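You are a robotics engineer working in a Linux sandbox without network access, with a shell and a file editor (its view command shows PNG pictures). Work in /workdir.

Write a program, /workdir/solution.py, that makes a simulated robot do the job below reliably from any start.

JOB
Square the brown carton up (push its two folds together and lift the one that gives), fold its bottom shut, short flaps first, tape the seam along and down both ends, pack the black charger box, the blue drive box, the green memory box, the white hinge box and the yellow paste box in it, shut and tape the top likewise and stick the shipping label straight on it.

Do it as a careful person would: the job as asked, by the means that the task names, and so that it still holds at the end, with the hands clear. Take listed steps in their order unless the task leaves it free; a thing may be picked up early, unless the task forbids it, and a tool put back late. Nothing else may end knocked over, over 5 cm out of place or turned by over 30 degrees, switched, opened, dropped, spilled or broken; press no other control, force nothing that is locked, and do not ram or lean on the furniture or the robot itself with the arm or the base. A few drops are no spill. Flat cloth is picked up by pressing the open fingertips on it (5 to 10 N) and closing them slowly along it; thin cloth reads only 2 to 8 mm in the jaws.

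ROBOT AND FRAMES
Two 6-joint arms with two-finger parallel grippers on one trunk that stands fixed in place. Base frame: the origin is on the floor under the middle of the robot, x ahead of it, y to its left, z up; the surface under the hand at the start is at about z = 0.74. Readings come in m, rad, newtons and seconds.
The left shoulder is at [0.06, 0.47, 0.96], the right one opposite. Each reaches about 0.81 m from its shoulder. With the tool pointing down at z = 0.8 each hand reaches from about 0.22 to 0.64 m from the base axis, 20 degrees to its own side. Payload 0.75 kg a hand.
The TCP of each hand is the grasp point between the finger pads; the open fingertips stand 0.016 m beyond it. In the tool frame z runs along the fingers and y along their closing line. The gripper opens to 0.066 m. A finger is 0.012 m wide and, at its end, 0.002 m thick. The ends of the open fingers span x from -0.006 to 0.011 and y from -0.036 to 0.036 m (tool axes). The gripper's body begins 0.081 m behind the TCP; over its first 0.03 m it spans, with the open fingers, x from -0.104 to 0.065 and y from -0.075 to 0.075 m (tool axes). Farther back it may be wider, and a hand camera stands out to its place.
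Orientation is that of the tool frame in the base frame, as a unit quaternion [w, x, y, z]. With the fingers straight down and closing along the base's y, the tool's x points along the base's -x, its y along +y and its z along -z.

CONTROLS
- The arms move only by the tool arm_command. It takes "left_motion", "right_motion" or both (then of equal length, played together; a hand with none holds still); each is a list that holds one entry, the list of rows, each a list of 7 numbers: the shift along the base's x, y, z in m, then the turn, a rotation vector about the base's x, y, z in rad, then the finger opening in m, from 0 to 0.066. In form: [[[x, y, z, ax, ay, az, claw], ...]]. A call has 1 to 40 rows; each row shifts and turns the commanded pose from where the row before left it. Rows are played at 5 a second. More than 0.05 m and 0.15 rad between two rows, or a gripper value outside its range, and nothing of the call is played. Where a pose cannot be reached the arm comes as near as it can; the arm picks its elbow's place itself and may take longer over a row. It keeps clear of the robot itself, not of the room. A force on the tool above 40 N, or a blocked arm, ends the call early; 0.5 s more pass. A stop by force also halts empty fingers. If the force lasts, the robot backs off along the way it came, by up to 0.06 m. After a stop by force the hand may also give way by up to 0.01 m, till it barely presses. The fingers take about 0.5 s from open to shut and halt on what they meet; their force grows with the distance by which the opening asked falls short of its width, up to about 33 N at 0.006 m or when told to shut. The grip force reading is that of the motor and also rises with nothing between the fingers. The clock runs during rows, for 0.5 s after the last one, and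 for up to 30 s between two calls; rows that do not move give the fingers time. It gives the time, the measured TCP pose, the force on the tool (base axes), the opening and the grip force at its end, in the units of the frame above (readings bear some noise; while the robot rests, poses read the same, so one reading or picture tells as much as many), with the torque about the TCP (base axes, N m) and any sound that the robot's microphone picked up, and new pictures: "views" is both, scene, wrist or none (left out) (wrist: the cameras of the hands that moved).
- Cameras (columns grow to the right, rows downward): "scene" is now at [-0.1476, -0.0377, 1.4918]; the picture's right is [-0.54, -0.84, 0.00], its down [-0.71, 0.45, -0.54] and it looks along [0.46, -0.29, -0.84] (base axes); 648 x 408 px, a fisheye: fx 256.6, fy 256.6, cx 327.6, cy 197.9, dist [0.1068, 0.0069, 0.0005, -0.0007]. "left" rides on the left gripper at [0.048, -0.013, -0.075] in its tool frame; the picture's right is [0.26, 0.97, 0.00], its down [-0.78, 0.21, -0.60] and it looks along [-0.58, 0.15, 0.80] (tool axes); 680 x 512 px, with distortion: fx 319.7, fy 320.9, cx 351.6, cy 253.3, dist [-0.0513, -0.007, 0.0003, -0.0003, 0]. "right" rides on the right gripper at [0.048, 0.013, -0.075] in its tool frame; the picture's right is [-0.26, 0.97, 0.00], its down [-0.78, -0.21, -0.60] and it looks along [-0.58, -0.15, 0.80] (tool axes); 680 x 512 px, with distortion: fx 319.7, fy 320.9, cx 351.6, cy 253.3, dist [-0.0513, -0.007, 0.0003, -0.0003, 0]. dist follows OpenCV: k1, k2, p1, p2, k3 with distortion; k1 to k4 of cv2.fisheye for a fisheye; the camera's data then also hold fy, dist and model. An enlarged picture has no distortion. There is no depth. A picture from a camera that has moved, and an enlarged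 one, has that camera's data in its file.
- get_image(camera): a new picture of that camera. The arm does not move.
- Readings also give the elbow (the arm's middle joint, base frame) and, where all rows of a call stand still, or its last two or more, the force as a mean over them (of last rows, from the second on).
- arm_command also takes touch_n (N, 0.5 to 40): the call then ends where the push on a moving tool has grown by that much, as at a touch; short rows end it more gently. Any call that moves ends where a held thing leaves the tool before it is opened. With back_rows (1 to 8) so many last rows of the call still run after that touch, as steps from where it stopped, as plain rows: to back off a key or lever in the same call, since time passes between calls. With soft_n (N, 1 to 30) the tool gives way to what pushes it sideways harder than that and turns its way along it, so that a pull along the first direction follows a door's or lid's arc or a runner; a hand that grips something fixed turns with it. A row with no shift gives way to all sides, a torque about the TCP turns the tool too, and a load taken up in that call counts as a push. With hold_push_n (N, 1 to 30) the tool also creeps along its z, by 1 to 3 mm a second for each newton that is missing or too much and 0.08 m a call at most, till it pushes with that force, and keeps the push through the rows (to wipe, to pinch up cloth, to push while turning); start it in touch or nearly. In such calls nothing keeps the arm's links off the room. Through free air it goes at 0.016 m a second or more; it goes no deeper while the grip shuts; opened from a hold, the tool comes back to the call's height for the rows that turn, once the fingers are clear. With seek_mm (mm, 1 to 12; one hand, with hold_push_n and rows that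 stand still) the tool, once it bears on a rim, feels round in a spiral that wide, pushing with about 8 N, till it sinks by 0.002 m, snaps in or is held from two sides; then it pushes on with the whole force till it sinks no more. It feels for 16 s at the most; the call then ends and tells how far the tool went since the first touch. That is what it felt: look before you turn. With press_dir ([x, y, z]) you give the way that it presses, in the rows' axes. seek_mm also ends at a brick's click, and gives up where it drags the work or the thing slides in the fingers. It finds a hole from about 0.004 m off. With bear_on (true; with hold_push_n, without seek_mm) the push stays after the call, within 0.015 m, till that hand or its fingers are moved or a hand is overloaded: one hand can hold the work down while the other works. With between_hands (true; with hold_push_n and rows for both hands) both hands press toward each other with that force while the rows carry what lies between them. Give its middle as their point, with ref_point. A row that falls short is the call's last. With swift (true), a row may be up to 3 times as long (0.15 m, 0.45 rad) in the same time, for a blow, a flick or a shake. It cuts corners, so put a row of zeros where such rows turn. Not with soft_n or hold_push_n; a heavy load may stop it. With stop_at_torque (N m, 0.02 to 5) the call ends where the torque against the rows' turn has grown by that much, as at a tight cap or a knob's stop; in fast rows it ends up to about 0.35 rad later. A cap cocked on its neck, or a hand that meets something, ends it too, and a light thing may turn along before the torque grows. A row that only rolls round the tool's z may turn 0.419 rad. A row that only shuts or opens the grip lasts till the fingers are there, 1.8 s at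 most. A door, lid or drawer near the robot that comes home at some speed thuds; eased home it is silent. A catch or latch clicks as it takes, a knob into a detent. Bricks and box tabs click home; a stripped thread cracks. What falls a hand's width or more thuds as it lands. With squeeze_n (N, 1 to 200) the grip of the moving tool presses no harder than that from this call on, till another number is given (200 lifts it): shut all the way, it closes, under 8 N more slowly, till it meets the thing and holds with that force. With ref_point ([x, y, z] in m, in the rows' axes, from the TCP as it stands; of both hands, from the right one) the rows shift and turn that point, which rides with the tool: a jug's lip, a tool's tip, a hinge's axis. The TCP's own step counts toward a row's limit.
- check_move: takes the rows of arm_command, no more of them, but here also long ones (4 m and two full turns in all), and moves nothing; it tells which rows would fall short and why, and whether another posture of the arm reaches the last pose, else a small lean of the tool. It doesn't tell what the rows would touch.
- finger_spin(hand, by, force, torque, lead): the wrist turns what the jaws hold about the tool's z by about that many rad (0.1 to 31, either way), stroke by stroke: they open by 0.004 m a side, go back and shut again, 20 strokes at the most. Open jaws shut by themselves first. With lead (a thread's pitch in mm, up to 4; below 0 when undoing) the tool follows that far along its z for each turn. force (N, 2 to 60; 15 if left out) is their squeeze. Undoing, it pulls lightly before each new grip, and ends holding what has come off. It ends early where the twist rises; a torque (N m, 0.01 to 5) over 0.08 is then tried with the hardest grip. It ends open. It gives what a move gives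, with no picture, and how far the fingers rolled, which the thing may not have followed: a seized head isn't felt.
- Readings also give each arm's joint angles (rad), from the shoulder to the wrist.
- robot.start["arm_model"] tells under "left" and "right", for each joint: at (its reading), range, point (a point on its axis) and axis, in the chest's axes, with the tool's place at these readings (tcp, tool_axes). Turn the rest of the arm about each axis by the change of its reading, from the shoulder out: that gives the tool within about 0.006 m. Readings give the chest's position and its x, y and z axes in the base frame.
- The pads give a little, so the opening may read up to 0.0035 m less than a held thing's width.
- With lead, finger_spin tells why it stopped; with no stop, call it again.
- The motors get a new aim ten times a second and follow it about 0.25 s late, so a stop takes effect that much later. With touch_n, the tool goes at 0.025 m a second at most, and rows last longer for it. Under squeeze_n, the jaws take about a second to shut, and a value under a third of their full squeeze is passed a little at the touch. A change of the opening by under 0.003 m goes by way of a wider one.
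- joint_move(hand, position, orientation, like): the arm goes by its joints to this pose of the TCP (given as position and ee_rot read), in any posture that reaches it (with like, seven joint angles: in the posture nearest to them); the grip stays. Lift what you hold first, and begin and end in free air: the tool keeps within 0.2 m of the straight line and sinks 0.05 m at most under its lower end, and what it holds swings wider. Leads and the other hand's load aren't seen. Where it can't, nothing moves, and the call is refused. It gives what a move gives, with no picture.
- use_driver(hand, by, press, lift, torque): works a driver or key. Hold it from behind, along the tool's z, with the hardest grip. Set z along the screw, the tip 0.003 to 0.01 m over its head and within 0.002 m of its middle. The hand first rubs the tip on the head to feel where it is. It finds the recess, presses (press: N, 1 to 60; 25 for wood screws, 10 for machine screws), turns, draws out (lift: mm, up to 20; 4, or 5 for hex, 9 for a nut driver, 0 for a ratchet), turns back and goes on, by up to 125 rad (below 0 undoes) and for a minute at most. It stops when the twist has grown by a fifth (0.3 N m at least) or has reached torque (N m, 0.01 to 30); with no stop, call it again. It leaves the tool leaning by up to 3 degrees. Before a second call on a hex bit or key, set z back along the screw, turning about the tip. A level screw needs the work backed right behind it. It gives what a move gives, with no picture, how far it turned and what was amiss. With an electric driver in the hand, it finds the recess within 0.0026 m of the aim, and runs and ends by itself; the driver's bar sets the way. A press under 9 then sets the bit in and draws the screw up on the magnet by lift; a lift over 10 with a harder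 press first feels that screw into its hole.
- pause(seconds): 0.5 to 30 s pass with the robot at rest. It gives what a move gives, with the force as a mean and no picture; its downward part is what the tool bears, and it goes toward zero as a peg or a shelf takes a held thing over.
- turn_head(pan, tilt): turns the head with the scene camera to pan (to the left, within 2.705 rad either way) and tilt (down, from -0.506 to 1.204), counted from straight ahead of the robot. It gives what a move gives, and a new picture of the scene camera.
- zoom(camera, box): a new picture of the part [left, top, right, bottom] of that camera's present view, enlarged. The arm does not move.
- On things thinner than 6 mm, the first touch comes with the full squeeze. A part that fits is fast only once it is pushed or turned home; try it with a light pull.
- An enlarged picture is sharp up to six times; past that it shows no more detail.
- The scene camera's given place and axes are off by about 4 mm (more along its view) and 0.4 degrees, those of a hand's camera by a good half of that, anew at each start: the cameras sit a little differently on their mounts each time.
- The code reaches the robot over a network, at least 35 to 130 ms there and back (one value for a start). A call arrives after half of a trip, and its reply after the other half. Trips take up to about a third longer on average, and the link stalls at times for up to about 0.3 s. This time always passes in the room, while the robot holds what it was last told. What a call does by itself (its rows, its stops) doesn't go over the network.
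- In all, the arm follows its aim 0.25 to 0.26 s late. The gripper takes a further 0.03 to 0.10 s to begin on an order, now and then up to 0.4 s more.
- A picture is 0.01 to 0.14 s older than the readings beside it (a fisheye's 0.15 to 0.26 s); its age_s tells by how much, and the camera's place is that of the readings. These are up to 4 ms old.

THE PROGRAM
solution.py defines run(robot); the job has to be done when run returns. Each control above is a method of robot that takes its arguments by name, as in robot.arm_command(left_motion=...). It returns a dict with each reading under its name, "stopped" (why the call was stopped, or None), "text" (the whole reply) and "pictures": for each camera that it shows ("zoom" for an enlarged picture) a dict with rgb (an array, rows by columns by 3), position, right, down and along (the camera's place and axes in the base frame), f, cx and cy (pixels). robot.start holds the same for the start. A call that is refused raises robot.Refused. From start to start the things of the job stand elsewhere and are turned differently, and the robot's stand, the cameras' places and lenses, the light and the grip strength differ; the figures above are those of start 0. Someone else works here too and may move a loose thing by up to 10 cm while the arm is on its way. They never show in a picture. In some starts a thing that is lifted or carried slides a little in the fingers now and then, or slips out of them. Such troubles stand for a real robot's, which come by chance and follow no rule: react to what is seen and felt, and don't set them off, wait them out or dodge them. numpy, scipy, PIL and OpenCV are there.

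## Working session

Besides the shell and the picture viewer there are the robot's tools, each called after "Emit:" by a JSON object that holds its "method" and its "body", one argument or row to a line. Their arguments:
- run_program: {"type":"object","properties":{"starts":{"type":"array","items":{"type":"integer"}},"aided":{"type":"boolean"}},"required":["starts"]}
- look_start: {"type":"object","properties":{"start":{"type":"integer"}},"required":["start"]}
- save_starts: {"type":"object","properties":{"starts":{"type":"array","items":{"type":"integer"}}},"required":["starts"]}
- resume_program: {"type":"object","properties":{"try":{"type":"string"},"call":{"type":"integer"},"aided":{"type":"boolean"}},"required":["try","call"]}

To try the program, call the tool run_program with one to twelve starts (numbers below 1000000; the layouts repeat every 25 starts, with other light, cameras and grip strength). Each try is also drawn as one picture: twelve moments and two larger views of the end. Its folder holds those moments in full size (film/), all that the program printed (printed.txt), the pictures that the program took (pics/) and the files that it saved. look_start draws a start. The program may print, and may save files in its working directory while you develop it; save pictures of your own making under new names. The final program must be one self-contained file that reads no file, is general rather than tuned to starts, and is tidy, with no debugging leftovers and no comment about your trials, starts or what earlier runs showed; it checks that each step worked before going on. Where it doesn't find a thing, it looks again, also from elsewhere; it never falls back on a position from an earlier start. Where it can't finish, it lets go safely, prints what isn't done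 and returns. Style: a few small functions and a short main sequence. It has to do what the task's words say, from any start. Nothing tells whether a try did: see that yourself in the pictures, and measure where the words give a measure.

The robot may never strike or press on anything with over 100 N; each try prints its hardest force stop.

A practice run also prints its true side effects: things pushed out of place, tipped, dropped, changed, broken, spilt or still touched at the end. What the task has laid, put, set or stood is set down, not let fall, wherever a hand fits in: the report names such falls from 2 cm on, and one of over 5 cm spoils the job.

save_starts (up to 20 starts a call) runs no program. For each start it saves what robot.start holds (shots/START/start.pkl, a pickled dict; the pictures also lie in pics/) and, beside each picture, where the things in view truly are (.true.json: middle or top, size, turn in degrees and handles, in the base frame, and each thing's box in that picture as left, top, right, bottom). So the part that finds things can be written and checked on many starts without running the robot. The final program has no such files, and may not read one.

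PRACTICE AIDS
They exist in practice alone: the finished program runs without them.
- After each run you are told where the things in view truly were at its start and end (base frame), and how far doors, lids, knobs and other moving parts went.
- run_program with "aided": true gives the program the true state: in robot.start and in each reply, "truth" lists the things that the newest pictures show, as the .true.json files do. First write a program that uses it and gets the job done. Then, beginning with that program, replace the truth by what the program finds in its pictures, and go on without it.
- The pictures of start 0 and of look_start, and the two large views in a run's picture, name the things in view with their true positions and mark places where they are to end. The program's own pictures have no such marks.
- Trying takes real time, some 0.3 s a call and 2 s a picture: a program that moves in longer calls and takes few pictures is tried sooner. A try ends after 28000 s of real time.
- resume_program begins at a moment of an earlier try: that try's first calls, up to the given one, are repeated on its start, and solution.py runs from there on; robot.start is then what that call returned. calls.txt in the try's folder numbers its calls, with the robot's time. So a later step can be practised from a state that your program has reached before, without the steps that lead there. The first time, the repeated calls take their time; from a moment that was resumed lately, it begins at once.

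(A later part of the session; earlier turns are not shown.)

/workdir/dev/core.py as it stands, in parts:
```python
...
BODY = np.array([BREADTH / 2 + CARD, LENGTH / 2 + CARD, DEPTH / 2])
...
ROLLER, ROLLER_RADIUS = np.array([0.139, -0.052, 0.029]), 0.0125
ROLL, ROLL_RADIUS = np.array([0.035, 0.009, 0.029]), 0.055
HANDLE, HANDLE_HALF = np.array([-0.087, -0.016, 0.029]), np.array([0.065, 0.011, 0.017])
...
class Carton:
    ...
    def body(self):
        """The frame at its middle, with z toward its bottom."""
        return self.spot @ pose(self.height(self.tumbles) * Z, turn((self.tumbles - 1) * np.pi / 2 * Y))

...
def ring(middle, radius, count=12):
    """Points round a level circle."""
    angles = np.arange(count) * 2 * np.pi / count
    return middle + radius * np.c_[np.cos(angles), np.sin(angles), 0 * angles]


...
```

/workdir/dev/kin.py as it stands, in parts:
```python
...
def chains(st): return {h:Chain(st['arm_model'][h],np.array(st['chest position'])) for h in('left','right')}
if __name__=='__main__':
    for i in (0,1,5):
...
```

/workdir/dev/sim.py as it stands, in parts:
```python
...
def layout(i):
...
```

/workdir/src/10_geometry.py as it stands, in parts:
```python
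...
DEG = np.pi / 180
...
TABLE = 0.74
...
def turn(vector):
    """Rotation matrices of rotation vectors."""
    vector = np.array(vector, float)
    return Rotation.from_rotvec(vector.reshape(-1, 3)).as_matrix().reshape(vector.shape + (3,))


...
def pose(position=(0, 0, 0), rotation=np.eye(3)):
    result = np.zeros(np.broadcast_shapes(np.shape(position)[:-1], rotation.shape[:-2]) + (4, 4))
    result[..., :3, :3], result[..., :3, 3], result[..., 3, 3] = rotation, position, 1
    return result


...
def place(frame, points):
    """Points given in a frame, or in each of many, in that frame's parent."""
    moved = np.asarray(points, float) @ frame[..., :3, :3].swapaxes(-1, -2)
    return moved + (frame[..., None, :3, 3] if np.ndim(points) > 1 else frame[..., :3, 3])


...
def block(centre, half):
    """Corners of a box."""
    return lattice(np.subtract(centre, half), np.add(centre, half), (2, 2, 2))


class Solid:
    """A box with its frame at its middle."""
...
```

```bash
cd /workdir; cat src/65_pack.py src/70_tape.py
```

```text
# ---------------------------------------------------------------- moving and packing the boxes

# The gripper fits between the long flaps only if it leans toward its small camera.
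LEAN = 20
FLOOR = TABLE + 2 * CARD
STACK = {"black charger box": 0.0, "white hinge box": 0.036, "yellow paste box": 0.064}
ENDS = {"blue drive box": -0.034, "green memory box": 0.034}


def box_grasp(box, tilt):
    """The tool's pose in a box's frame, with the fingers on its long sides."""
    return fingertips([0.005, 0, max(0.005, 2 * box.half[2] - 0.026) - box.half[2]], slanted(tilt, X, Y))


def jaws_for(box):
    return min(OPEN, 2 * box.half[1] + 0.02)


def inside_zone(rig, points):
    """How far points lie within the stretch of table that the job's things took up at first."""
    return -(points[..., :2] @ rig.zone[:, :2].T + rig.zone[:, 2]).max(-1)


def free_places(rig, box, keep_off):
    """Places on the table for a box's middle, with that much room round them."""
    places = lattice([0.2, -0.6, box.half[2] + TABLE], [0.7, 0.4, 0], (26, 51, 1))
    return places[(inside_zone(rig, places) > 0.03) & (rig.room(places, ["table"]) > keep_off)]


def sweep_room(rig, box, goal):
    """How far a box keeps from all else as it slides straight to a goal."""
    rim = lattice(-box.half * [1, 1, 0], box.half * [1, 1, 0], (5, 2, 1))
    step = gap(box.frame, goal)
    room = rig.room(place(nudged(box.frame, np.linspace(0 * step, step, 16)), rim), ["table"]).min(1)
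    return room[-1] if room.min() > min(0.012, room[0] - 0.002) else -1


def plan_drag(rig, arm, box, goals):
    """Two fingertips bear on the box's top and take it along."""
    def run(goal, tilt, swing):
        toward = heading(bearing(box.middle - arm.shoulder) + swing * DEG)
        hold = inverse(box.frame) @ fingertips(box.middle + (box.half[2] + 0.002) * Z, slanted(tilt, toward, np.cross(Z, toward)))
        begin, end = box.frame @ hold, goal @ hold
        return [shifted(begin, 0.06 * Z), begin, Aim(begin, None, -4 * Z), Aim(end, None, -4 * Z), Aim(end, None, 0 * Z),
                shifted(end, 0.06 * Z)]

    return rig.plan(arm, run, 2 * box.half[1] - 0.012, goal=goals, tilt=(33, 45, 55, 20), swing=(0, 15, -15, 30, -30))


def plan_pick(rig, arm, box, frame, tilts):
    def run(tilt, end):
        grasp = frame @ level(0, 0, 0, end) @ box_grasp(box, tilt)
        return [shifted(grasp, 0.075 * Z), grasp, shifted(grasp, 0.075 * Z)]

    return rig.plan(arm, run, jaws_for(box), touch=("table",), tilt=tilts, end=(0, np.pi))


def pick(rig, name, plan):
    arm, box = plan.arm, rig.world.pop(name)
    rig.play([plan], np.s_[1:2], speed=0.08, rest=2)
    rig.grip(arm, 2 * box.half[1] - 0.007)
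    arm.carry(place(inverse(arm.goal), box.corners), 1.0)
    rig.play([plan], np.s_[2:], speed=0.1)
    return box


def set_down(rig, box, plan):
    rig.enter(plan)
    rig.play([plan], np.s_[1:-2], speed=0.1, rest=0) if len(plan.run) > 3 else None
    rig.play([plan], np.s_[-2:-1], speed=0.05, rest=2)
    plan.arm.carry()
    rig.grip(plan.arm, min(OPEN, 2 * box.half[1] + 0.011))
    rig.play([plan], np.s_[-1:], speed=0.12)


def shift_box(rig, name, cost, along):
    """Drag or carry a box to a place of lower cost; along(place) gives the heading that it had best have there."""
    with rig.without(name) as box:
        places = free_places(rig, box, box.half[0] + 0.015)
        costs = cost(places) + 0.15 * np.linalg.norm(places - box.middle, axis=1)
        places = places[np.argsort(costs)][:np.count_nonzero(costs < cost(box.middle) + 0.015)]
        now = bearing(box.frame[:3, 0])

        def goals(arm, turn_limit, free):
            found = []
            for spot in places[np.linalg.norm((places - arm.shoulder)[:, :2], axis=1) < 0.7]:
                if len(found) < 6 and all(np.linalg.norm(spot - goal[:3, 3]) > 0.035 for goal in found):
                    goal = level(*spot, now + np.clip(wrap(along(spot) - now, np.pi), -turn_limit, turn_limit))
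                    found += [goal] * free(goal)
            return found

        def options():
            arms = sorted(rig.arms, key=lambda arm: np.linalg.norm(box.middle - arm.shoulder))
            for arm in arms:
                slides = goals(arm, 0.8, lambda goal: bool(sweep_room(rig, box, goal) > 0.012))
                if slides:
                    plan = plan_drag(rig, arm, box, slides)
                    yield [plan], plan.choice["goal"]
            for arm in arms:
                take = plan_pick(rig, arm, box, box.frame, (20, 5, 35, 48))
                for goal in goals(arm, np.pi, lambda goal: True) * (take.score > 0):
                    yield [take, plan_pick(rig, arm, box, goal, (take.choice["tilt"],))], goal

        plans, goal = first_good(options(), 0.25)
    rig.enter(plans[0])
    if len(plans) == 1:
        rig.play(plans, np.s_[1:3], speed=0.05)
        rig.play(plans, np.s_[3:], speed=0.07)
    else:
        set_down(rig, pick(rig, name, plans[0]), plans[1])
    rig.world[name] = Solid(goal, box.half)


def plan_inside(rig, arm, carton, opening, poses):
    """A run inside the open carton, given for a hand that points away from the robot, or the same turned about."""
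    def run(way):
        return [carton.spot @ level(0, 0, 0, way) @ target for target in poses(np.cos(way))]

    carton.hollow = True
    plan = rig.plan(arm, run, opening, touch=("table", "carton"), way=(0, np.pi))
    carton.hollow = False
    return plan


def plan_stow(rig, arm, carton, name):
    box = rig.world[name]

    def poses(sign):
        low = pose([0.011, sign * ENDS.get(name, 0), FLOOR - TABLE + STACK.get(name, 0) + box.half[2]]) @ box_grasp(box, LEAN)
        high = shifted(low, [0.003, -low[1, 3] / 2, 0.245 - low[2, 3]])
        return [high, shifted(low, [0, 0, 0.02]), low, high]

    return plan_inside(rig, arm, carton, jaws_for(box), poses)


def pack_box(rig, carton, name):
    for attempt in range(6):
        find_box(rig, name)
        stows = [plan for plan in (plan_stow(rig, arm, carton, name) for arm in rig.arms[::-1]) if plan.score > 0.05]
        with rig.without(name) as box:
            plans, _ = first_good((([plan_pick(rig, stow.arm, box, box.frame, (LEAN,)), stow], None) for stow in stows), 0.15)
        if plans[0].score > 0.1:
            rig.enter(plans[0])
            set_down(rig, pick(rig, name, plans[0]), plans[1])
            park(rig, plans[0].arm)
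            return
        shoulders = np.array([stow.arm.shoulder * [1, 1, 0] for stow in stows])
        reaches = lambda places: np.linalg.norm(places[..., None, :] * [1, 1, 0] - shoulders, axis=-1)
        shift_box(rig, name, lambda places: np.maximum(reaches(places).min(-1) - 0.56, 0) + np.maximum(0.11 - carton.distance(places), 0),
                  lambda spot: bearing(spot - shoulders[reaches(spot).argmin()]))
        park(rig, *rig.arms)
    raise Failed(f"the {name} cannot be got hold of")


def spread_boxes(rig, carton):
    """Push the first two boxes apart to the end walls, out of the way of the short flaps."""
    def poses(sign):
        at = lambda along, up: fingertips([0.016, sign * along, FLOOR - TABLE + up], slanted(LEAN, X, Y))
        return [at(0, 0.22), at(0.0025, 0.035), at(0.0025, 0.005), at(-0.03, 0.005), at(0.037, 0.005), at(0, 0.005), at(0, 0.22)]

    (plan,), _ = first_good((([plan_inside(rig, arm, carton, 0.0, poses)], None) for arm in rig.arms[::-1]), 0.15)
    rig.enter(plan)
    rig.play([plan], np.s_[1:2], speed=0.12, rest=0)
    rig.play([plan], np.s_[2:3], speed=0.04)
    rig.move({plan.arm: [Aim(opening=opening) for opening in np.linspace(0.01, OPEN, 7)]})
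    rig.play([plan], np.s_[3:-1], speed=0.05)
    rig.play([plan], np.s_[-1:], speed=0.15)
    park(rig, plan.arm)


# ---------------------------------------------------------------- taping

# The tool's pose on the lying gun's handle, and how far the gun then droops till its handle rests on the gripper.
GUN_GRASP = fingertips([-0.062, -0.02, 0.002], aim(-Z, -Y))
DROOP = 47 * DEG
WALL, TOP = BODY[1] + ROLLER_RADIUS, CARD + ROLLER_RADIUS
# The roller's way in the lid's frame: y, z, the gun's lean in degrees, and its push along y and z in newtons.
UP_THE_END = [(-0.19, -0.02, 30, 0, 0), (-0.155, -0.052, 38, 0, 0), (-WALL, -0.052, 38, 1, 1), (-WALL, -0.052, 38, 6.5, 2),
              (-WALL, 0.002, 38, 6.5, 3), (-WALL, 0.018, 36, 3, 3), (-0.133, 0.028, 34, 2, 2), (-0.104, 0.026, 32, 2, 1),
              (-0.104, TOP, 30, 1, -5), (-0.055, TOP, 22, 0, -5)]
DOWN_THE_END = [(0.0, TOP, 5, 1, -5), (0.06, TOP, -25, 1, -5), (0.105, TOP, -52, 1, -5), (0.122, TOP, -55, 2, -4),
                (0.136, 0.008, -56, 2, -2), (0.14, -0.005, -57, 0, -1), (WALL, -0.005, -57, -6, -1), (WALL, -0.042, -57, -6, -1)]
CUT = [(0.143, -0.044, -55, 0, 0), (0.147, -0.058, -46, 0, -1), (0.17, -0.055, -28, 1, 0), (0.185, 0.04, -28, 0, 0)]


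def gun_pose(lid, y, z, lean):
    """The gun's frame with its roller over the seam's line."""
    return lid @ pose([0, y, z], turn(lean * DEG * X) @ np.c_[-Z, -Y, -X]) @ pose(-ROLLER)


def take_hold(arm, hold):
    """Note that the hand has the gun, with the tool at this pose in the gun's frame."""
    arm.hold = hold
    arm.carry(place(inverse(hold), GUN_OUTLINE), GUN_WEIGHT, place(inverse(hold), ROLL), place(inverse(hold), ROLLER))


def take_gun(rig):
    arm, grasp = rig.right, rig.world["gun"].frame @ GUN_GRASP
    run = lambda twist: [shifted(grasp, up * Z) @ level(0, 0, 0, twist * DEG) for up in (0.1, 0, 0.22)]
    plan = rig.plan(arm, run, 0.045, touch=("gun", "table"), twist=(0, 4, -4, 8, -8))
    rig.enter(plan)
    rig.play([plan], np.s_[1:2], speed=0.1, rest=2)
    rig.grip(arm, 0)
    take_hold(arm, turned(GUN_GRASP, -DROOP * Y, GUN_GRASP[:3, 3]))
    rig.play([plan], np.s_[2:], speed=0.1, rest=3)
    rig.gun_home = rig.world.pop("gun")


def put_gun_back(rig):
    """Set the gun's head on the table, and let the table turn it level between the fingers."""
    arm, home = rig.right, rig.gun_home.frame
    grip, foot = arm.hold[:3, 3], ROLLER * [1, 0, 0] + 0.01 * X

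    def run(twist):
        lowered = [home @ level(0, 0, 0, twist * DEG) @ pose(foot + turn(droop * Y) @ (grip - foot), GUN_GRASP[:3, :3])
                   for droop in np.linspace(DROOP, 0, 7)]
        return [shifted(lowered[0], 0.06 * Z)] + lowered

    arm.carried, outline = arm.carried[:0], arm.carried
    plan = rig.plan(arm, run, 0.022, touch=("table",), twist=(0, 4, -4, 8, -8))
    arm.carried = outline
    rig.enter(plan)
    rig.play([plan], np.s_[1:], speed=0.06, rest=2)
    arm.carry()
    rig.grip(arm, 0.045)
    rig.move({arm: [shifted(arm.goal, 0.12 * Z)]})
    rig.world["gun"] = rig.gun_home


def plan_roller(rig, carton, way, **options):
    lid = carton.lid
    run = [Aim(gun_pose(lid, y, z, lean) @ rig.right.hold, None, lid[:3, :3] @ [0, *push]) for y, z, lean, *push in way]
    return rig.plan(rig.right, lambda: run, 0.022, touch=("carton", "table"), **options)


def plan_hold_shut(rig, carton, beside):
    """The left hand's open fingers come down on both long flaps."""
    lid = carton.lid

    def run(tilt, along):
        at = lambda up, force: Aim(lid @ fingertips([0, along, up], slanted(tilt, -Y, X)), None, -force * Z)
        return [at(0.085, 0), at(0.05, 0), at(0.03, 6), at(0.005, 17), at(0.005, 0), at(0.06, 0)]

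    return rig.plan(rig.left, run, OPEN, touch=("carton",), beside=beside, tilt=(45, 38, 52), along=(0.06, 0.08))


def plan_hold_down(rig, carton, beside):
    """The left hand's shut fingers bear on the far flap, beside the gun's way."""
    lid = carton.lid

    def run(tilt, swing, across, along, roll):
        toward = heading((swing - 90) * DEG)
        axes = slanted(tilt, toward, np.cross(Z, toward)) @ turn(roll * DEG * Z)
        at = lambda up, force: Aim(lid @ fingertips([across, along, up], axes), None, -force * Z)
        return [at(0.05, 0), at(0.006, 0), at(0.005, 18), at(0.005, 0), at(0.05, 0)]

    return rig.plan(rig.left, run, 0.0, touch=("carton",), beside=beside, tilt=(45, 35, 55), swing=(-30, -15, -45, -60, 0),
                    across=(0.055, 0.065, 0.075), along=(0.06, 0.08, 0.1), roll=(0, 90, -90))


def tape_seam(rig, carton):
    """Roll one strip up the right end wall, along the seam and down the left end wall, and cut it."""
    take_gun(rig)
    carton.beyond[carton.upper] = CARD
    first = plan_roller(rig, carton, UP_THE_END + DOWN_THE_END + CUT, beside=parked(rig.left))
    shut = plan_hold_shut(rig, carton, first._replace(postures=first.postures[:15]))
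    carton.beyond[carton.upper] = 0.06
    rig.enter(first, shut)
    rig.play([shut], np.s_[1:4], speed=0.05, rest=2)
    carton.beyond[carton.upper] = CARD
    find_carton(rig, carton)
    take_hold(rig.right, find_hold(rig))
    first = plan_roller(rig, carton, UP_THE_END, onward=True)
    rig.play([first], np.s_[:2], speed=0.08)
    rig.play([first], np.s_[2:], speed=0.035)
    probe(rig, carton, "up")
    rig.play([shut], np.s_[4:], speed=0.1)
    second = plan_roller(rig, carton, DOWN_THE_END + CUT, onward=True, beside=parked(rig.left))
    down = plan_hold_down(rig, carton, second)
    rig.enter(down)
    rig.play([down], np.s_[1:3], speed=0.05)
    rig.play([second], np.s_[:3], speed=0.045, spin=0.4)
    probe(rig, carton, "top")
    rig.play([second], np.s_[3:len(DOWN_THE_END)], speed=0.03)
    probe(rig, carton, "wall2")
    rig.play([second], np.s_[len(DOWN_THE_END):], speed=0.06, spin=0.4)
    rig.play([down], np.s_[3:], speed=0.1)
    put_gun_back(rig)
```

```bash
cd /workdir; cat dev/harness.py dev/truthsense.py dev/sim.py dev/e.py dev/build.py dev/dry.py dev/dv.py dev/last.sh; ls shots; ls runs | tail -5
```

```text
# ======== development harness ========
import re, pickle, os, sys, time, traceback
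np.set_printoptions(precision=3, suppress=True, linewidth=200)
_LOG = None
_RIG = None
def note(*a):
    global _LOG
    if _LOG is None: _LOG = open('log.txt', 'a')
    print('[%s]' % (getattr(_RIG, 'calls', '-')), *[round(x, 4) if isinstance(x, float) else x for x in a], file=_LOG, flush=True)
def keep(name, what):
    pickle.dump(freeze(what), open('%03d_%s.pkl' % (getattr(_RIG, 'calls', 0), name), 'wb'))
def freeze(o):
    import io
    class P(pickle.Pickler):
        def reducer_override(self, x):
            if isinstance(x, type) and x.__module__ == Rig.__module__: return (eval, ('__import__("builtins")._CLS[%r]' % x.__name__,))
            return NotImplemented
    b = io.BytesIO(); P(b).dump(o); return b.getvalue()
def thaw(path):
    import builtins
    builtins._CLS = globals()
    return pickle.loads(pickle.load(open(path, 'rb')))
_call = Rig.call
def _traced(self, control, **k):
    global _RIG
    _RIG = self
    r = _call(self, control, **k)
    self.calls = getattr(self, 'calls', 0) + 1
    if control in ('arm_command', 'pause', 'joint_move'):
        s = ''
        with open('raw.pkl','ab') as f: pickle.dump([(self.calls,a.name,a.command,a.reading,a.joints,a.force,r[a.name+'_wrist_torque'],r['stopped'],list(k)) for a in self.arms],f)
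        for a in self.arms:
            if control != 'arm_command' or a.name + '_motion' in k:
                g = gap(a.goal, a.pose)
                s += ' %s p%s e%s r%.1f F%s w%.1f %s' % (a.name[0].upper(), np.round(a.pose[:3, 3], 3), np.round(g[:3] * 1000).astype(int), np.linalg.norm(g[3:]) / DEG, np.round(a.force).astype(int), a.width * 1000, np.round(a.joints, 1) if control!='arm_command' or len(k[a.name+'_motion'][0])>14 else '')
        note('t%.0f' % r['t'], s, {x: y for x, y in k.items() if 'motion' not in x and control!='joint_move'} or '', *[l.replace('the force on the tool changed by as much as was asked','touch').replace('; the commanded pose now lies on the row\'s line, as far along as the tool got','')[:200] for l in r['text'].split('\n') if not re.match(r'(t:|left_|right_|chest|head|left joints|right joints|stops so far)',l)])
    if r.get('truth'): self.truth = {**getattr(self, 'truth', {}), **{t['name']: t for t in r['truth']}}; self.fresh = {t['name']: t for t in r['truth']}
    return r
Rig.call = _traced
def checkpoint(rig, name=''):
    robot = rig.robot
    rig.robot = None
    pickle.dump(freeze(rig), open('ck_%d.pkl' % rig.calls, 'wb'))
    rig.robot = robot
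    note('CHECKPOINT', name, rig.calls)
    if name: print('ck', name, rig.calls)
def restore(robot, run=None, call=None):
    """state of the earlier try whose readings match the resumed start"""
    global _RIG
    import glob
    rig = thaw('/workdir/runs/%s/ck_%d.pkl' % (run, call))
    rig.robot = robot; upgrade(rig)
    _RIG = rig
    return rig
def angles(rig):
    return {''.join(w[0] for w in k[13:].split()): t['now'] for k, t in getattr(rig, 'fresh', {}).items() if 'now' in t}
def snap(rig, name, points=None, arm=None):
    v = rig.look(arm) if arm else rig.survey(points)
    cv2.imwrite('s%03d_%s.png' % (rig.calls, name), v.rgb[:, :, ::-1])
    c = getattr(rig, 'fresh', {}).get('brown carton')
    note('snap', name, c and (c['centre'], c['yaw'], c['tilt'], c['size']), angles(rig))
    keep(name, v)
    return v

def seat(arm):
    s=-arm.side
    return pose([0.048,0.013*s,-0.075],Rotation.from_matrix(np.c_[[-0.26*s,0.97,0],[-0.78,-0.21*s,-0.6],[-0.58,-0.15*s,0.8]]).as_matrix())
def viewpose(arm,target,dist,axes):
    """TCP pose with these axes whose camera has the target in the picture's middle-top"""
    c=seat(arm); d=unit(c[:3,2]-0.15*c[:3,1])
    return pose(np.array(target)-axes@(c[:3,3]+dist*d),axes)
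def wz(rig,arm,name,pts,v=None):
    v=v or rig.look(arm); u=v.pixels(np.array(pts)).reshape(-1,2); m=(u.max(0)+u.min(0))/2; h=np.ptp(u,axis=0).max()/2
    z=View(rig.call('zoom',camera=arm.name,box=[int(max(0,m[0]-h)),int(max(0,m[1]-h)),int(min(680,m[0]+h)),int(min(512,m[1]+h))])['pictures']['zoom'])
    z.pose=v.pose@inverse(v.told)@z.told
    cv2.imwrite('s%03d_%s.png'%(rig.calls,name),z.rgb[:,:,::-1]); keep(name,z); return z

HALF=np.array([0.1235,0.0935,0.05])
def truebox(rig):
    """carton frame from truth: x to the left wall, z to the top, y to the back wall"""
    t=rig.truth; c=np.array(t['brown carton']['centre']); f=rig.fresh
    for k in ('left wall','right wall','back wall'):
        if 'brown carton '+k in f: z=-unit(f['brown carton '+k]['axis']); break
    else: z=None
    for k,s in (('front bottom flap',1),('back bottom flap',-1),('front top flap',-1),('back top flap',1)):
        if 'brown carton '+k in f: x=s*unit(f['brown carton '+k]['axis']); break
    else: x=None
    y=unit(np.cross(z,x)); x=np.cross(y,z)
    w=[f['brown carton '+k]['now'] for k in ('left wall','right wall') if 'brown carton '+k in f]+[180-f['brown carton back wall']['now'] for k in [0] if 'brown carton back wall' in f]
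    a=np.mean(w)*DEG
    B=pose(c+0.00175*y+0.09*(y*np.sin(a)-x*np.cos(a)),np.c_[x,y,z]); note('box',B[:3,3],x,z,a/DEG)
    return B,a
def trueflat(rig):
    t=rig.truth['brown carton']; return pose(np.r_[t['centre'][:2],TABLE],turn(Z*(t['yaw']+90)*DEG))
def truegun(rig,guess):
    """frame at the roller's middle from truth; guess = its rough pose"""
    g=getattr(rig,'fresh',{}).get('red tape gun')
    if not g: note('no gun truth'); return guess
    c=np.array(g['centre']); h=np.array(g['handles'][0])-c
    def res(v):
        M=turn(v)@guess[:3,:3]; w=np.hypot(*M[:2,0])
        return np.r_[(M@[-0.093,-0.017,0]-h)/0.001,(np.arccos(M[2,2])/DEG-g['tilt'])/0.5,w*wrap(bearing(M[:,0])-g['yaw']*DEG)/DEG/0.5,v/0.2]
    s=optimize.least_squares(res,np.zeros(3)); M=turn(s.x)@guess[:3,:3]
    out=pose(c+M@[0.139,-0.052,0],M); note('truegun',gap(guess,out)[:3]*1000,gap(guess,out)[3:]/DEG,s.fun[:5]); return out
def _around(carton): return block(carton.body[:3,3]+0.02*Z,[0.16,0.17,0.13])
def find_carton(rig,carton):
    snap(rig,'carton%d'%carton.tumbles,_around(carton)); B,a=truebox(rig)
    y=unit(B[:3,0]*[1,1,0]); y*=np.sign(y@carton.spot[:3,1]); new=level(B[0,3],B[1,3],TABLE,bearing(y)-np.pi/2)
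    g=gap(carton.spot,new); note('carton off',g[:2]*1000,g[5]/DEG,'h',(B[2,3]-carton.body[2,3])*1000,'wall',a/DEG); carton.spot=new; return a/DEG
def find_hold(rig):
    R=rig.right; g=R.pose@inverse(R.hold); snap(rig,'hold',block(place(g,[0.03,0,0.03]),[0.13,0.13,0.13]))
    return inverse(truegun(rig,g@pose(ROLLER))@pose(-ROLLER))@R.pose
def world_from_truth(rig,truth):
    for k in ('roll','handle'): rig.world.pop(k,None)
    for k,t in truth.items():
        if k in BOXES or k=='label feeder': rig.world[k]=Solid(pose(t['centre'],turn(Z*t['yaw']*DEG)),np.array(t['size'])/2)
        if k=='red tape gun': rig.world['gun']=Gun(level(*t['centre'][:2],TABLE,t['yaw']*DEG))
    x,y,_=rig.world['gun'].frame[:3,3]; B=turn(30*DEG*Y)
    rig.world['board']=Solid(pose([x+0.305,y+0.27,TABLE],B)@pose([0.01,0,0.17]),[0.01,0.18,0.17])
    rig.world['board2']=Solid(pose([x+0.225,y+1.0,TABLE],B)@pose([0.01,0,0.2]),[0.01,0.18,0.2])
    add_wall(rig); add_zone(rig,truth)
def add_wall(rig):
    g=rig.world.get('gun') or rig.gun_home
    rig.world['wall']=Solid(pose([0.5,min(-0.665,g.frame[1,3]-0.18)-0.5,1]),[1,0.5,1])
def upgrade(rig):
    rig.heard=''
    if 'gun' in rig.world or hasattr(rig,'gun_home'): add_wall(rig)
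    if 'carton' in rig.world and isinstance(rig.world['carton'],Carton): rig.world['carton'].hollow=False
    if not hasattr(rig,'zone') and 'gun' in rig.world: add_zone(rig,layout_truth(19))
    for a in rig.arms:
        if not hasattr(a,'contact'): a.carry()
def layout_truth(i):
    import json; d={}
    for c in ['scene','left','right']:
        for t in json.load(open(f'/workdir/shots/{i%25}/pics/000_{c}.true.json'))['things']: d[t['name']]=t
    if os.path.exists('/workdir/dev/extra_truth.json'): d={**json.load(open('/workdir/dev/extra_truth.json'))[str(i%25)],**d}
    return d
def run(robot):
    try: main(robot)
    except Exception as e:
        note(traceback.format_exc()); print('ERR',str(e)[:120],[f.name for f in traceback.extract_tb(e.__traceback__)][1:])
def probe(rig,c,tag='',pic=False):
    R=rig.right; g=R.pose@inverse(R.hold); pts=np.vstack([block(place(g,[0.08,-0.02,0.03]),[0.09,0.09,0.09]),block(c.lid[:3,3],[0.1,0.1,0.02])])
    v=rig.survey(pts)
    if pic: cv2.imwrite('s%03d_%s.png' % (rig.calls, tag), v.rgb[:, :, ::-1])
    global note; n=note; note=lambda *a:0
    try:
        G=truegun(rig,g@pose(ROLLER)); B,_=truebox(rig)
    finally: note=n
    y=unit(B[:3,0]*[1,1,0]); y*=np.sign(y@c.spot[:3,1]); lid=level(B[0,3],B[1,3],B[2,3]+BODY[2],bearing(y)-np.pi/2)
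    want=inverse(c.lid)@R.goal@inverse(R.hold)@pose(ROLLER); rel=inverse(lid)@G; M=rel[:3,:3]@np.c_[-Z,-Y,-X].T
    note('PROBE',tag,'want',np.round(want[1:3,3]*1000),'true',np.round(rel[:3,3]*1000),'rot',np.round(turn_vector(M)/DEG),'slip',np.round((inverse(c.lid)@lid)[:3,3]*1000),'F',np.round(-c.lid[:3,:3].T@R.force),'w%.1f'%(R.width*1000),rig.heard[-30:]); rig.heard=''
def add_zone(rig,T):
    t=T['brown carton']; f=pose(np.r_[t['centre'][:2],TABLE],turn(Z*(t['yaw']+90)*DEG))
    pts=[place(f,[[-.1415,.12,0],[.1415,.12,0],[.1415,-.3,0],[-.1415,-.3,0]])]+[s.corners for k,s in rig.world.items() if k in BOXES or k=='label feeder']
    rig.zone=spatial.ConvexHull(np.vstack(pts)[:,:2]).equations
def find_box(rig,name):
    b=rig.world[name]; snap(rig,name[:4],block(b.middle,[0.1,0.1,0.05])); t=rig.truth[name]
    if name not in rig.fresh: note('not seen',name); return
    new=pose(t['centre'],turn(Z*t['yaw']*DEG)); g=gap(b.frame,new); note('box off',name,g[:3]*1000,wrap(g[5],np.pi)/DEG); b.frame=new
"""offline kinematic stand-in: from sim import *; rig=layout(i)"""
import sys,glob,json,pickle,builtins,os,types,time
_src=''.join(open(f).read() for f in sorted(glob.glob('/workdir/src/*.py')))+open('/workdir/dev/harness.py').read()+open('/workdir/dev/truthsense.py').read()
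exec(compile(_src,'core','exec'),globals())
LOG=[]
def note(*a): LOG.append(a)
def keep(*a,**k): pass
snap=checkpoint=wz=keep
def _fake(self,control,**k):
    self.calls=getattr(self,'calls',0)+1
    for a in self.arms:
        a.joints=a.plan; a.reading=a.command; a.width=a.opening
        if a.name+'_motion' in k: self.t=getattr(self,'t',0)+(0.2*len(k[a.name+'_motion'][0])+0.6)/sum('_motion' in x for x in k)
    return {'stopped':None,'text':''}
Rig.call=_fake
_row=Arm.row
def _checked(self,aim):
    before=self.plan; r=_row(self,aim); q,sp=self.posture(aim.pose,self.plan)
    m=min(15*sp,(q-self.limits[0]).min(),(self.limits[1]-q).min(),0.9-np.abs(q-before).max())
    if m<0.02: LOG.append(('ROW',self.name,round(m,2),sys._getframe(3).f_code.co_name))
    return r
Arm.row=_checked
def find_carton(rig,carton): return 90
def find_hold(rig): return rig.right.hold
def layout(i):
    rig=Rig(types.SimpleNamespace(start=pickle.load(open(f'/workdir/shots/{i}/start.pkl','rb'))))
    for a in rig.arms: a.plan=a.joints=PARKED.copy(); a.goal=a.command=a.reading=a.true_pose(a.plan)
    T=layout_truth(i); c=T['brown carton']['centre']
    T.setdefault('red tape gun',dict(centre=[c[0]+0.02,c[1]-0.43,0.77],yaw=6))
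    if 'label feeder' not in T:
        l=T['shipping label']; T['label feeder']=dict(centre=np.r_[(np.array(l['centre'])+0.023*heading((l['yaw']+90)*DEG))[:2],0.777],yaw=l['yaw'],size=[0.12,0.118,0.075])
    world_from_truth(rig,T); rig.truth=T; LOG.clear()
    return rig
def report(v=False):
    out=[]
    for a in LOG:
        if a[0]=='plan' and (v or a[3]<0.35): out.append('%s %s %.2f %s'%(a[1].split('.')[0],a[2][0],a[3],list(a[4].values()) if v else ''))
        if a[0]=='way' and (a[3]<0.01 or v and a[2]): out.append('way %s %d %.3f'%a[1:4])
        if a[0]=='ROW' and str(a[1:2]+a[3:]) not in out: out.append(str(a[1:2]+a[3:]))
    LOG.clear(); return out
_plan=Rig.plan
def _why(self,arm,make,opening,touch=(),beside=None,onward=False,**ch):
    p=_plan(self,arm,make,opening,touch,beside,onward,**ch); q=p.postures
    R={'q%d'%(j+1):np.minimum(q[:,j]-arm.limits[0,j],arm.limits[1,j]-q[:,j])/0.25 for j in range(6)}
    R['jump']=np.r_[0.8-np.abs(np.diff(q,axis=0)).max(-1),1]/0.25
    poses=densified(np.array([[arm.goal]*onward+[a.pose for a in p.run if a.pose is not None]]))[0]
    R['reach']=(15*arm.solve(poses,q[0])[1]-0.05)/0.25
    links,body,ends=arm.outline(q,opening); n=len(q)
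    for k,s in self.world.items():
        R['link/'+k]=(s.distance(links).reshape(n,-1).min(1)-0.04)/0.025; R['body/'+k]=s.distance(body).reshape(n,-1).min(1)/0.025
        if k not in touch: R['end/'+k]=s.distance(ends).reshape(n,-1).min(1)/0.025
    c=self.clearance(arm,q,opening,touch,beside)/0.025
    k=min(R,key=lambda k:R[k].min()); why='%s@%.0f%%'%(k,100*R[k].argmin()/len(R[k])) if R[k].min()<c+1e-6 else 'other'
    LOG[-1]=LOG[-1]+(why,); return p
Rig.plan=_why
def report(v=False):
    out=[]
    for a in LOG:
        if a[0]=='plan' and (v or a[3]<0.3): out.append('%s %s %.2f %s %s'%(a[1].split('.')[0],a[2][0],a[3],list(a[4].values()) if v else '',a[5] if a[3]<0.6 else ''))
        if a[0]=='way' and a[3]<0.01: out.append('way %s %d %.3f'%a[1:4])
        if a[0]=='ROW' and str(a[1:2]+a[3:]) not in out: out.append(str(a[1:2]+a[3:]))
    LOG.clear(); return out
def lenient():
    def enter(self,*plans):
        for p in plans:
            a=p.arm; a.plan=a.joints=p.postures[0]; a.goal=a.command=a.true_pose(a.plan); a.opening=p.opening
    Rig.enter=enter; Rig.travel=lambda self,a,q,o:(setattr(a,'plan',q),setattr(a,'goal',a.true_pose(q)))
probe=keep
find_box=keep
def main(robot):
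    rig=restore(robot,'051_start19',103); L,R=rig.arms; c=rig.world['carton']
    c.beyond['bottom']=CARD
    move_carton(rig,c,[level(0.44,-0.15,TABLE,10*DEG)],1); find_carton(rig,c)
    move_carton(rig,c,[level(x,y,TABLE,0) for x,y in ((0.39,-0.02),(0.41,-0.04),(0.41,-0.08))],1); park(rig,L,R); find_carton(rig,c); checkpoint(rig,'upright')
    for name in BOXES:
        pack_box(rig,c,name); find_carton(rig,c); note('PACKED',name,place(inverse(c.spot),rig.truth[name]['centre'])*1000,rig.truth[name]['yaw'],name in rig.fresh)
        if name[0]=='g': spread_boxes(rig,c); find_carton(rig,c); checkpoint(rig,'spread')
    checkpoint(rig,'packed')
#!/usr/bin/env python3
"""build.py [exp.py] : concatenates src (+ harness + experiment) into solution.py"""
import sys,glob
s=''.join(open(f).read() for f in sorted(glob.glob('/workdir/src/*.py')))
open('/workdir/dev/core.py','w').write(s)
if len(sys.argv)>1:
    s+='\n\n'+open('/workdir/dev/harness.py').read()+'\n'+open('/workdir/dev/truthsense.py').read()+'\n\n'+open(sys.argv[1]).read()
compile(s,'solution.py','exec')
open('/workdir/solution.py','w').write(s)
#!/usr/bin/env python3
"""dry run of dev/e.py on the kinematic stand-in"""
import sys,os; sys.path.insert(0,'/workdir/dev'); os.makedirs('/workdir/tmp/dry',exist_ok=True); os.chdir('/workdir/tmp/dry')
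import sim
exec(compile(open('/workdir/dev/e.py').read(),'e.py','exec'),sim.__dict__)
try: sim.main(sim.types.SimpleNamespace(start={})); print('dry ok')
finally: print(*sim.report('-v' in sys.argv),sep=' | ')
"""offline helpers: from dv import *"""
import sys,glob,json,pickle,builtins,os,types
_src=open('/workdir/dev/core.py').read()+open('/workdir/dev/harness.py').read()+open('/workdir/dev/truthsense.py').read()
exec(compile(_src,'core','exec'),globals())
def note(*a): print(*[round(x,4) if isinstance(x,float) else x for x in a])
def keep(*a): pass
def ld(pat):
    f=sorted(glob.glob('/workdir/runs/'+pat)); return thaw(f[-1])
def draw(v,pts,col=(255,0,255),im=None,closed=True):
    im=v.rgb.copy() if im is None else im
    cv2.polylines(im,[np.round(v.pixels(np.array(pts))*16).astype(np.int32)],closed,col,1,cv2.LINE_AA,4); return im
def save(name,im,sc=1): cv2.imwrite('/workdir/tmp/%s.png'%name,cv2.resize(im,None,fx=sc,fy=sc,interpolation=cv2.INTER_CUBIC if sc>=1 else cv2.INTER_AREA)[...,::-1] if im.ndim==3 else cv2.resize(im,None,fx=sc,fy=sc))
def tile(ims,cols):
    H=max(i.shape[0] for i in ims); W=max(i.shape[1] for i in ims); M=np.zeros((-(-len(ims)//cols)*H,cols*W,3),np.uint8)
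    for k,i in enumerate(ims): M[k//cols*H:k//cols*H+i.shape[0],k%cols*W:k%cols*W+i.shape[1]]=i if i.ndim==3 else i[...,None]
    return M
def truth0(i):
    d={}
    for c in ['scene','left','right']:
        for t in json.load(open(f'/workdir/shots/{i%25}/pics/000_{c}.true.json'))['things']: d[t['name']]=t
    return d
def topface(t):
    return place(pose(t['centre'],turn(Z*t['yaw']*DEG)),np.array([[1,1,1],[1,-1,1],[-1,-1,1],[-1,1,1]])*np.array(t['size'])/2)
def tri(obs):
    A=np.zeros((3,3)); b=np.zeros(3)
    for v,u in obs:
        r=v.rays(np.array(u,float)); M=np.eye(3)-np.outer(r,r); A+=M; b+=M@v.eye
    p=np.linalg.solve(A,b); return p,[float(np.round(np.linalg.norm(v.pixels(p)-u),1)) for v,u in obs]
def ortho(v,F,xr,yr,z,res=0.0005):
    xs=np.arange(*xr,res); ys=np.arange(yr[1],yr[0],-res)
    return v.sample(place(F,np.stack([*np.meshgrid(xs,ys),np.full((len(ys),len(xs)),z)],-1)))
#!/bin/bash
# last.sh [cols scale] : log and montage of snaps of the newest run
cd /workdir; d=$(ls -d runs/* | tail -1); echo $d
grep -v CHECKPOINT $d/log.txt | grep -vE "\] (way|plan|box) " | sed -E "s/ \[[-0-9. ]{20,}\]//g; s/ r[0-9.]+ F/ F/g" | cut -c1-${W:-230} | tail -n ${N:-40}
rm -f tmp/a.png; ls $d/s[0-9]*.png >/dev/null 2>&1 && dev/mont.py tmp/a.png ${1:-3} ${2:-0.7} $d/s[0-9]*.png
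0
1
10
11
12
13
14
15
16
17
18
19
2
20
21
22
23
24
3
4
5
6
7
8
9
049_start19
050_start19
051_start19
052_start19
053_start19
```

```bash
cd /workdir; cat > dev/maps.py <<'E'
import sys; sys.path.insert(0,'/workdir/dev')
from sim import *
def canvas(rig,title='',sc=330,extra=()):
    W,H=int(1.35*sc),int(0.72*sc); im=np.full((H,W,3),255,np.uint8)
    px=lambda p:np.round(np.c_[(0.65-np.atleast_2d(p)[:,1])*sc,(0.8-np.atleast_2d(p)[:,0])*sc]*16).astype(np.int32)
    def poly(p,col,fill=True):
        h=cv2.convexHull(px(p)); (cv2.fillPoly(im,[h],col,cv2.LINE_AA,4) if fill else cv2.polylines(im,[h],True,col,1,cv2.LINE_AA,4))
    for a in rig.arms:
        for r in (0.59,): poly(ring(a.shoulder,r,60),(200,200,200),False)
    cols={'blue':(40,80,220),'gree':(30,170,60),'blac':(0,0,0),'whit':(190,190,190),'yell':(230,200,0),'labe':(120,120,160),'boar':(220,220,255),'wall':(200,255,255),'trun':(230,230,230)}
    for k,s in rig.world.items():
        if isinstance(s,Solid) and k[:4] in cols: poly(s.corners,cols[k[:4]])
        if isinstance(s,Gun): poly(place(s.frame,ring(ROLL,ROLL_RADIUS)),(220,40,40)); poly(place(s.frame,block(HANDLE,HANDLE_HALF)),(220,40,40)); poly(place(s.frame,ring(ROLLER,0.02)),(220,40,40))
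        if isinstance(s,Carton):
            b,t=s.beyond['bottom'],s.beyond['top']; poly(Solid(s.body@pose((b-t)/2*Z),BODY+(b+t)/2*Z).corners,(150,100,40),False)
    for p,c in extra: poly(p,c,False)
    cv2.putText(im,title,(4,14),0,0.5,(0,0,0)); cv2.rectangle(im,(0,0),(W-1,H-1),(0,0,0)); return im
def flatof(T):
    t=T['brown carton']; return pose(np.r_[t['centre'][:2],TABLE],turn(Z*(t['yaw']+90)*DEG))
def tile(ims,cols):
    H=max(i.shape[0] for i in ims); W=max(i.shape[1] for i in ims); M=np.zeros((-(-len(ims)//cols)*H,cols*W,3),np.uint8)
    for k,i in enumerate(ims): M[k//cols*H:k//cols*H+i.shape[0],k%cols*W:k%cols*W+i.shape[1]]=i
    return M
if __name__=='__main__':
    ims=[]
    for i in range(25):
        try: rig=layout(i)
        except Exception as e: print(i,e); continue
        ims.append(canvas(rig,str(i),extra=[(place(flatof(rig.truth),[[-.1415,.12,0],[.1415,.12,0],[.1415,-.3,0],[-.1415,-.3,0]]),(180,120,50))]))
    cv2.imwrite('/workdir/tmp/a.png',tile(ims,4)[...,::-1])
E
python3 dev/maps.py; cat dev/extra_truth.json 2>/dev/null | head -c 300
```

```text
2 'brown carton'
4 'brown carton'
5 'brown carton'
6 'brown carton'
7 'brown carton'
11 'brown carton'
16 'brown carton'
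24 'brown carton'
{"0": {"red tape gun": {"centre": [0.5059763460940679, -0.59209419528258, 0.77], "yaw": 13.662238792702164}}, "1": {"red tape gun": {"centre": [0.40826599135547526, -0.7253536561844165, 0.77], "yaw": 5.388016896933744}}, "2": {}, "3": {"red tape gun": {"centre": [0.40012111268696, -0.606166816004944
```

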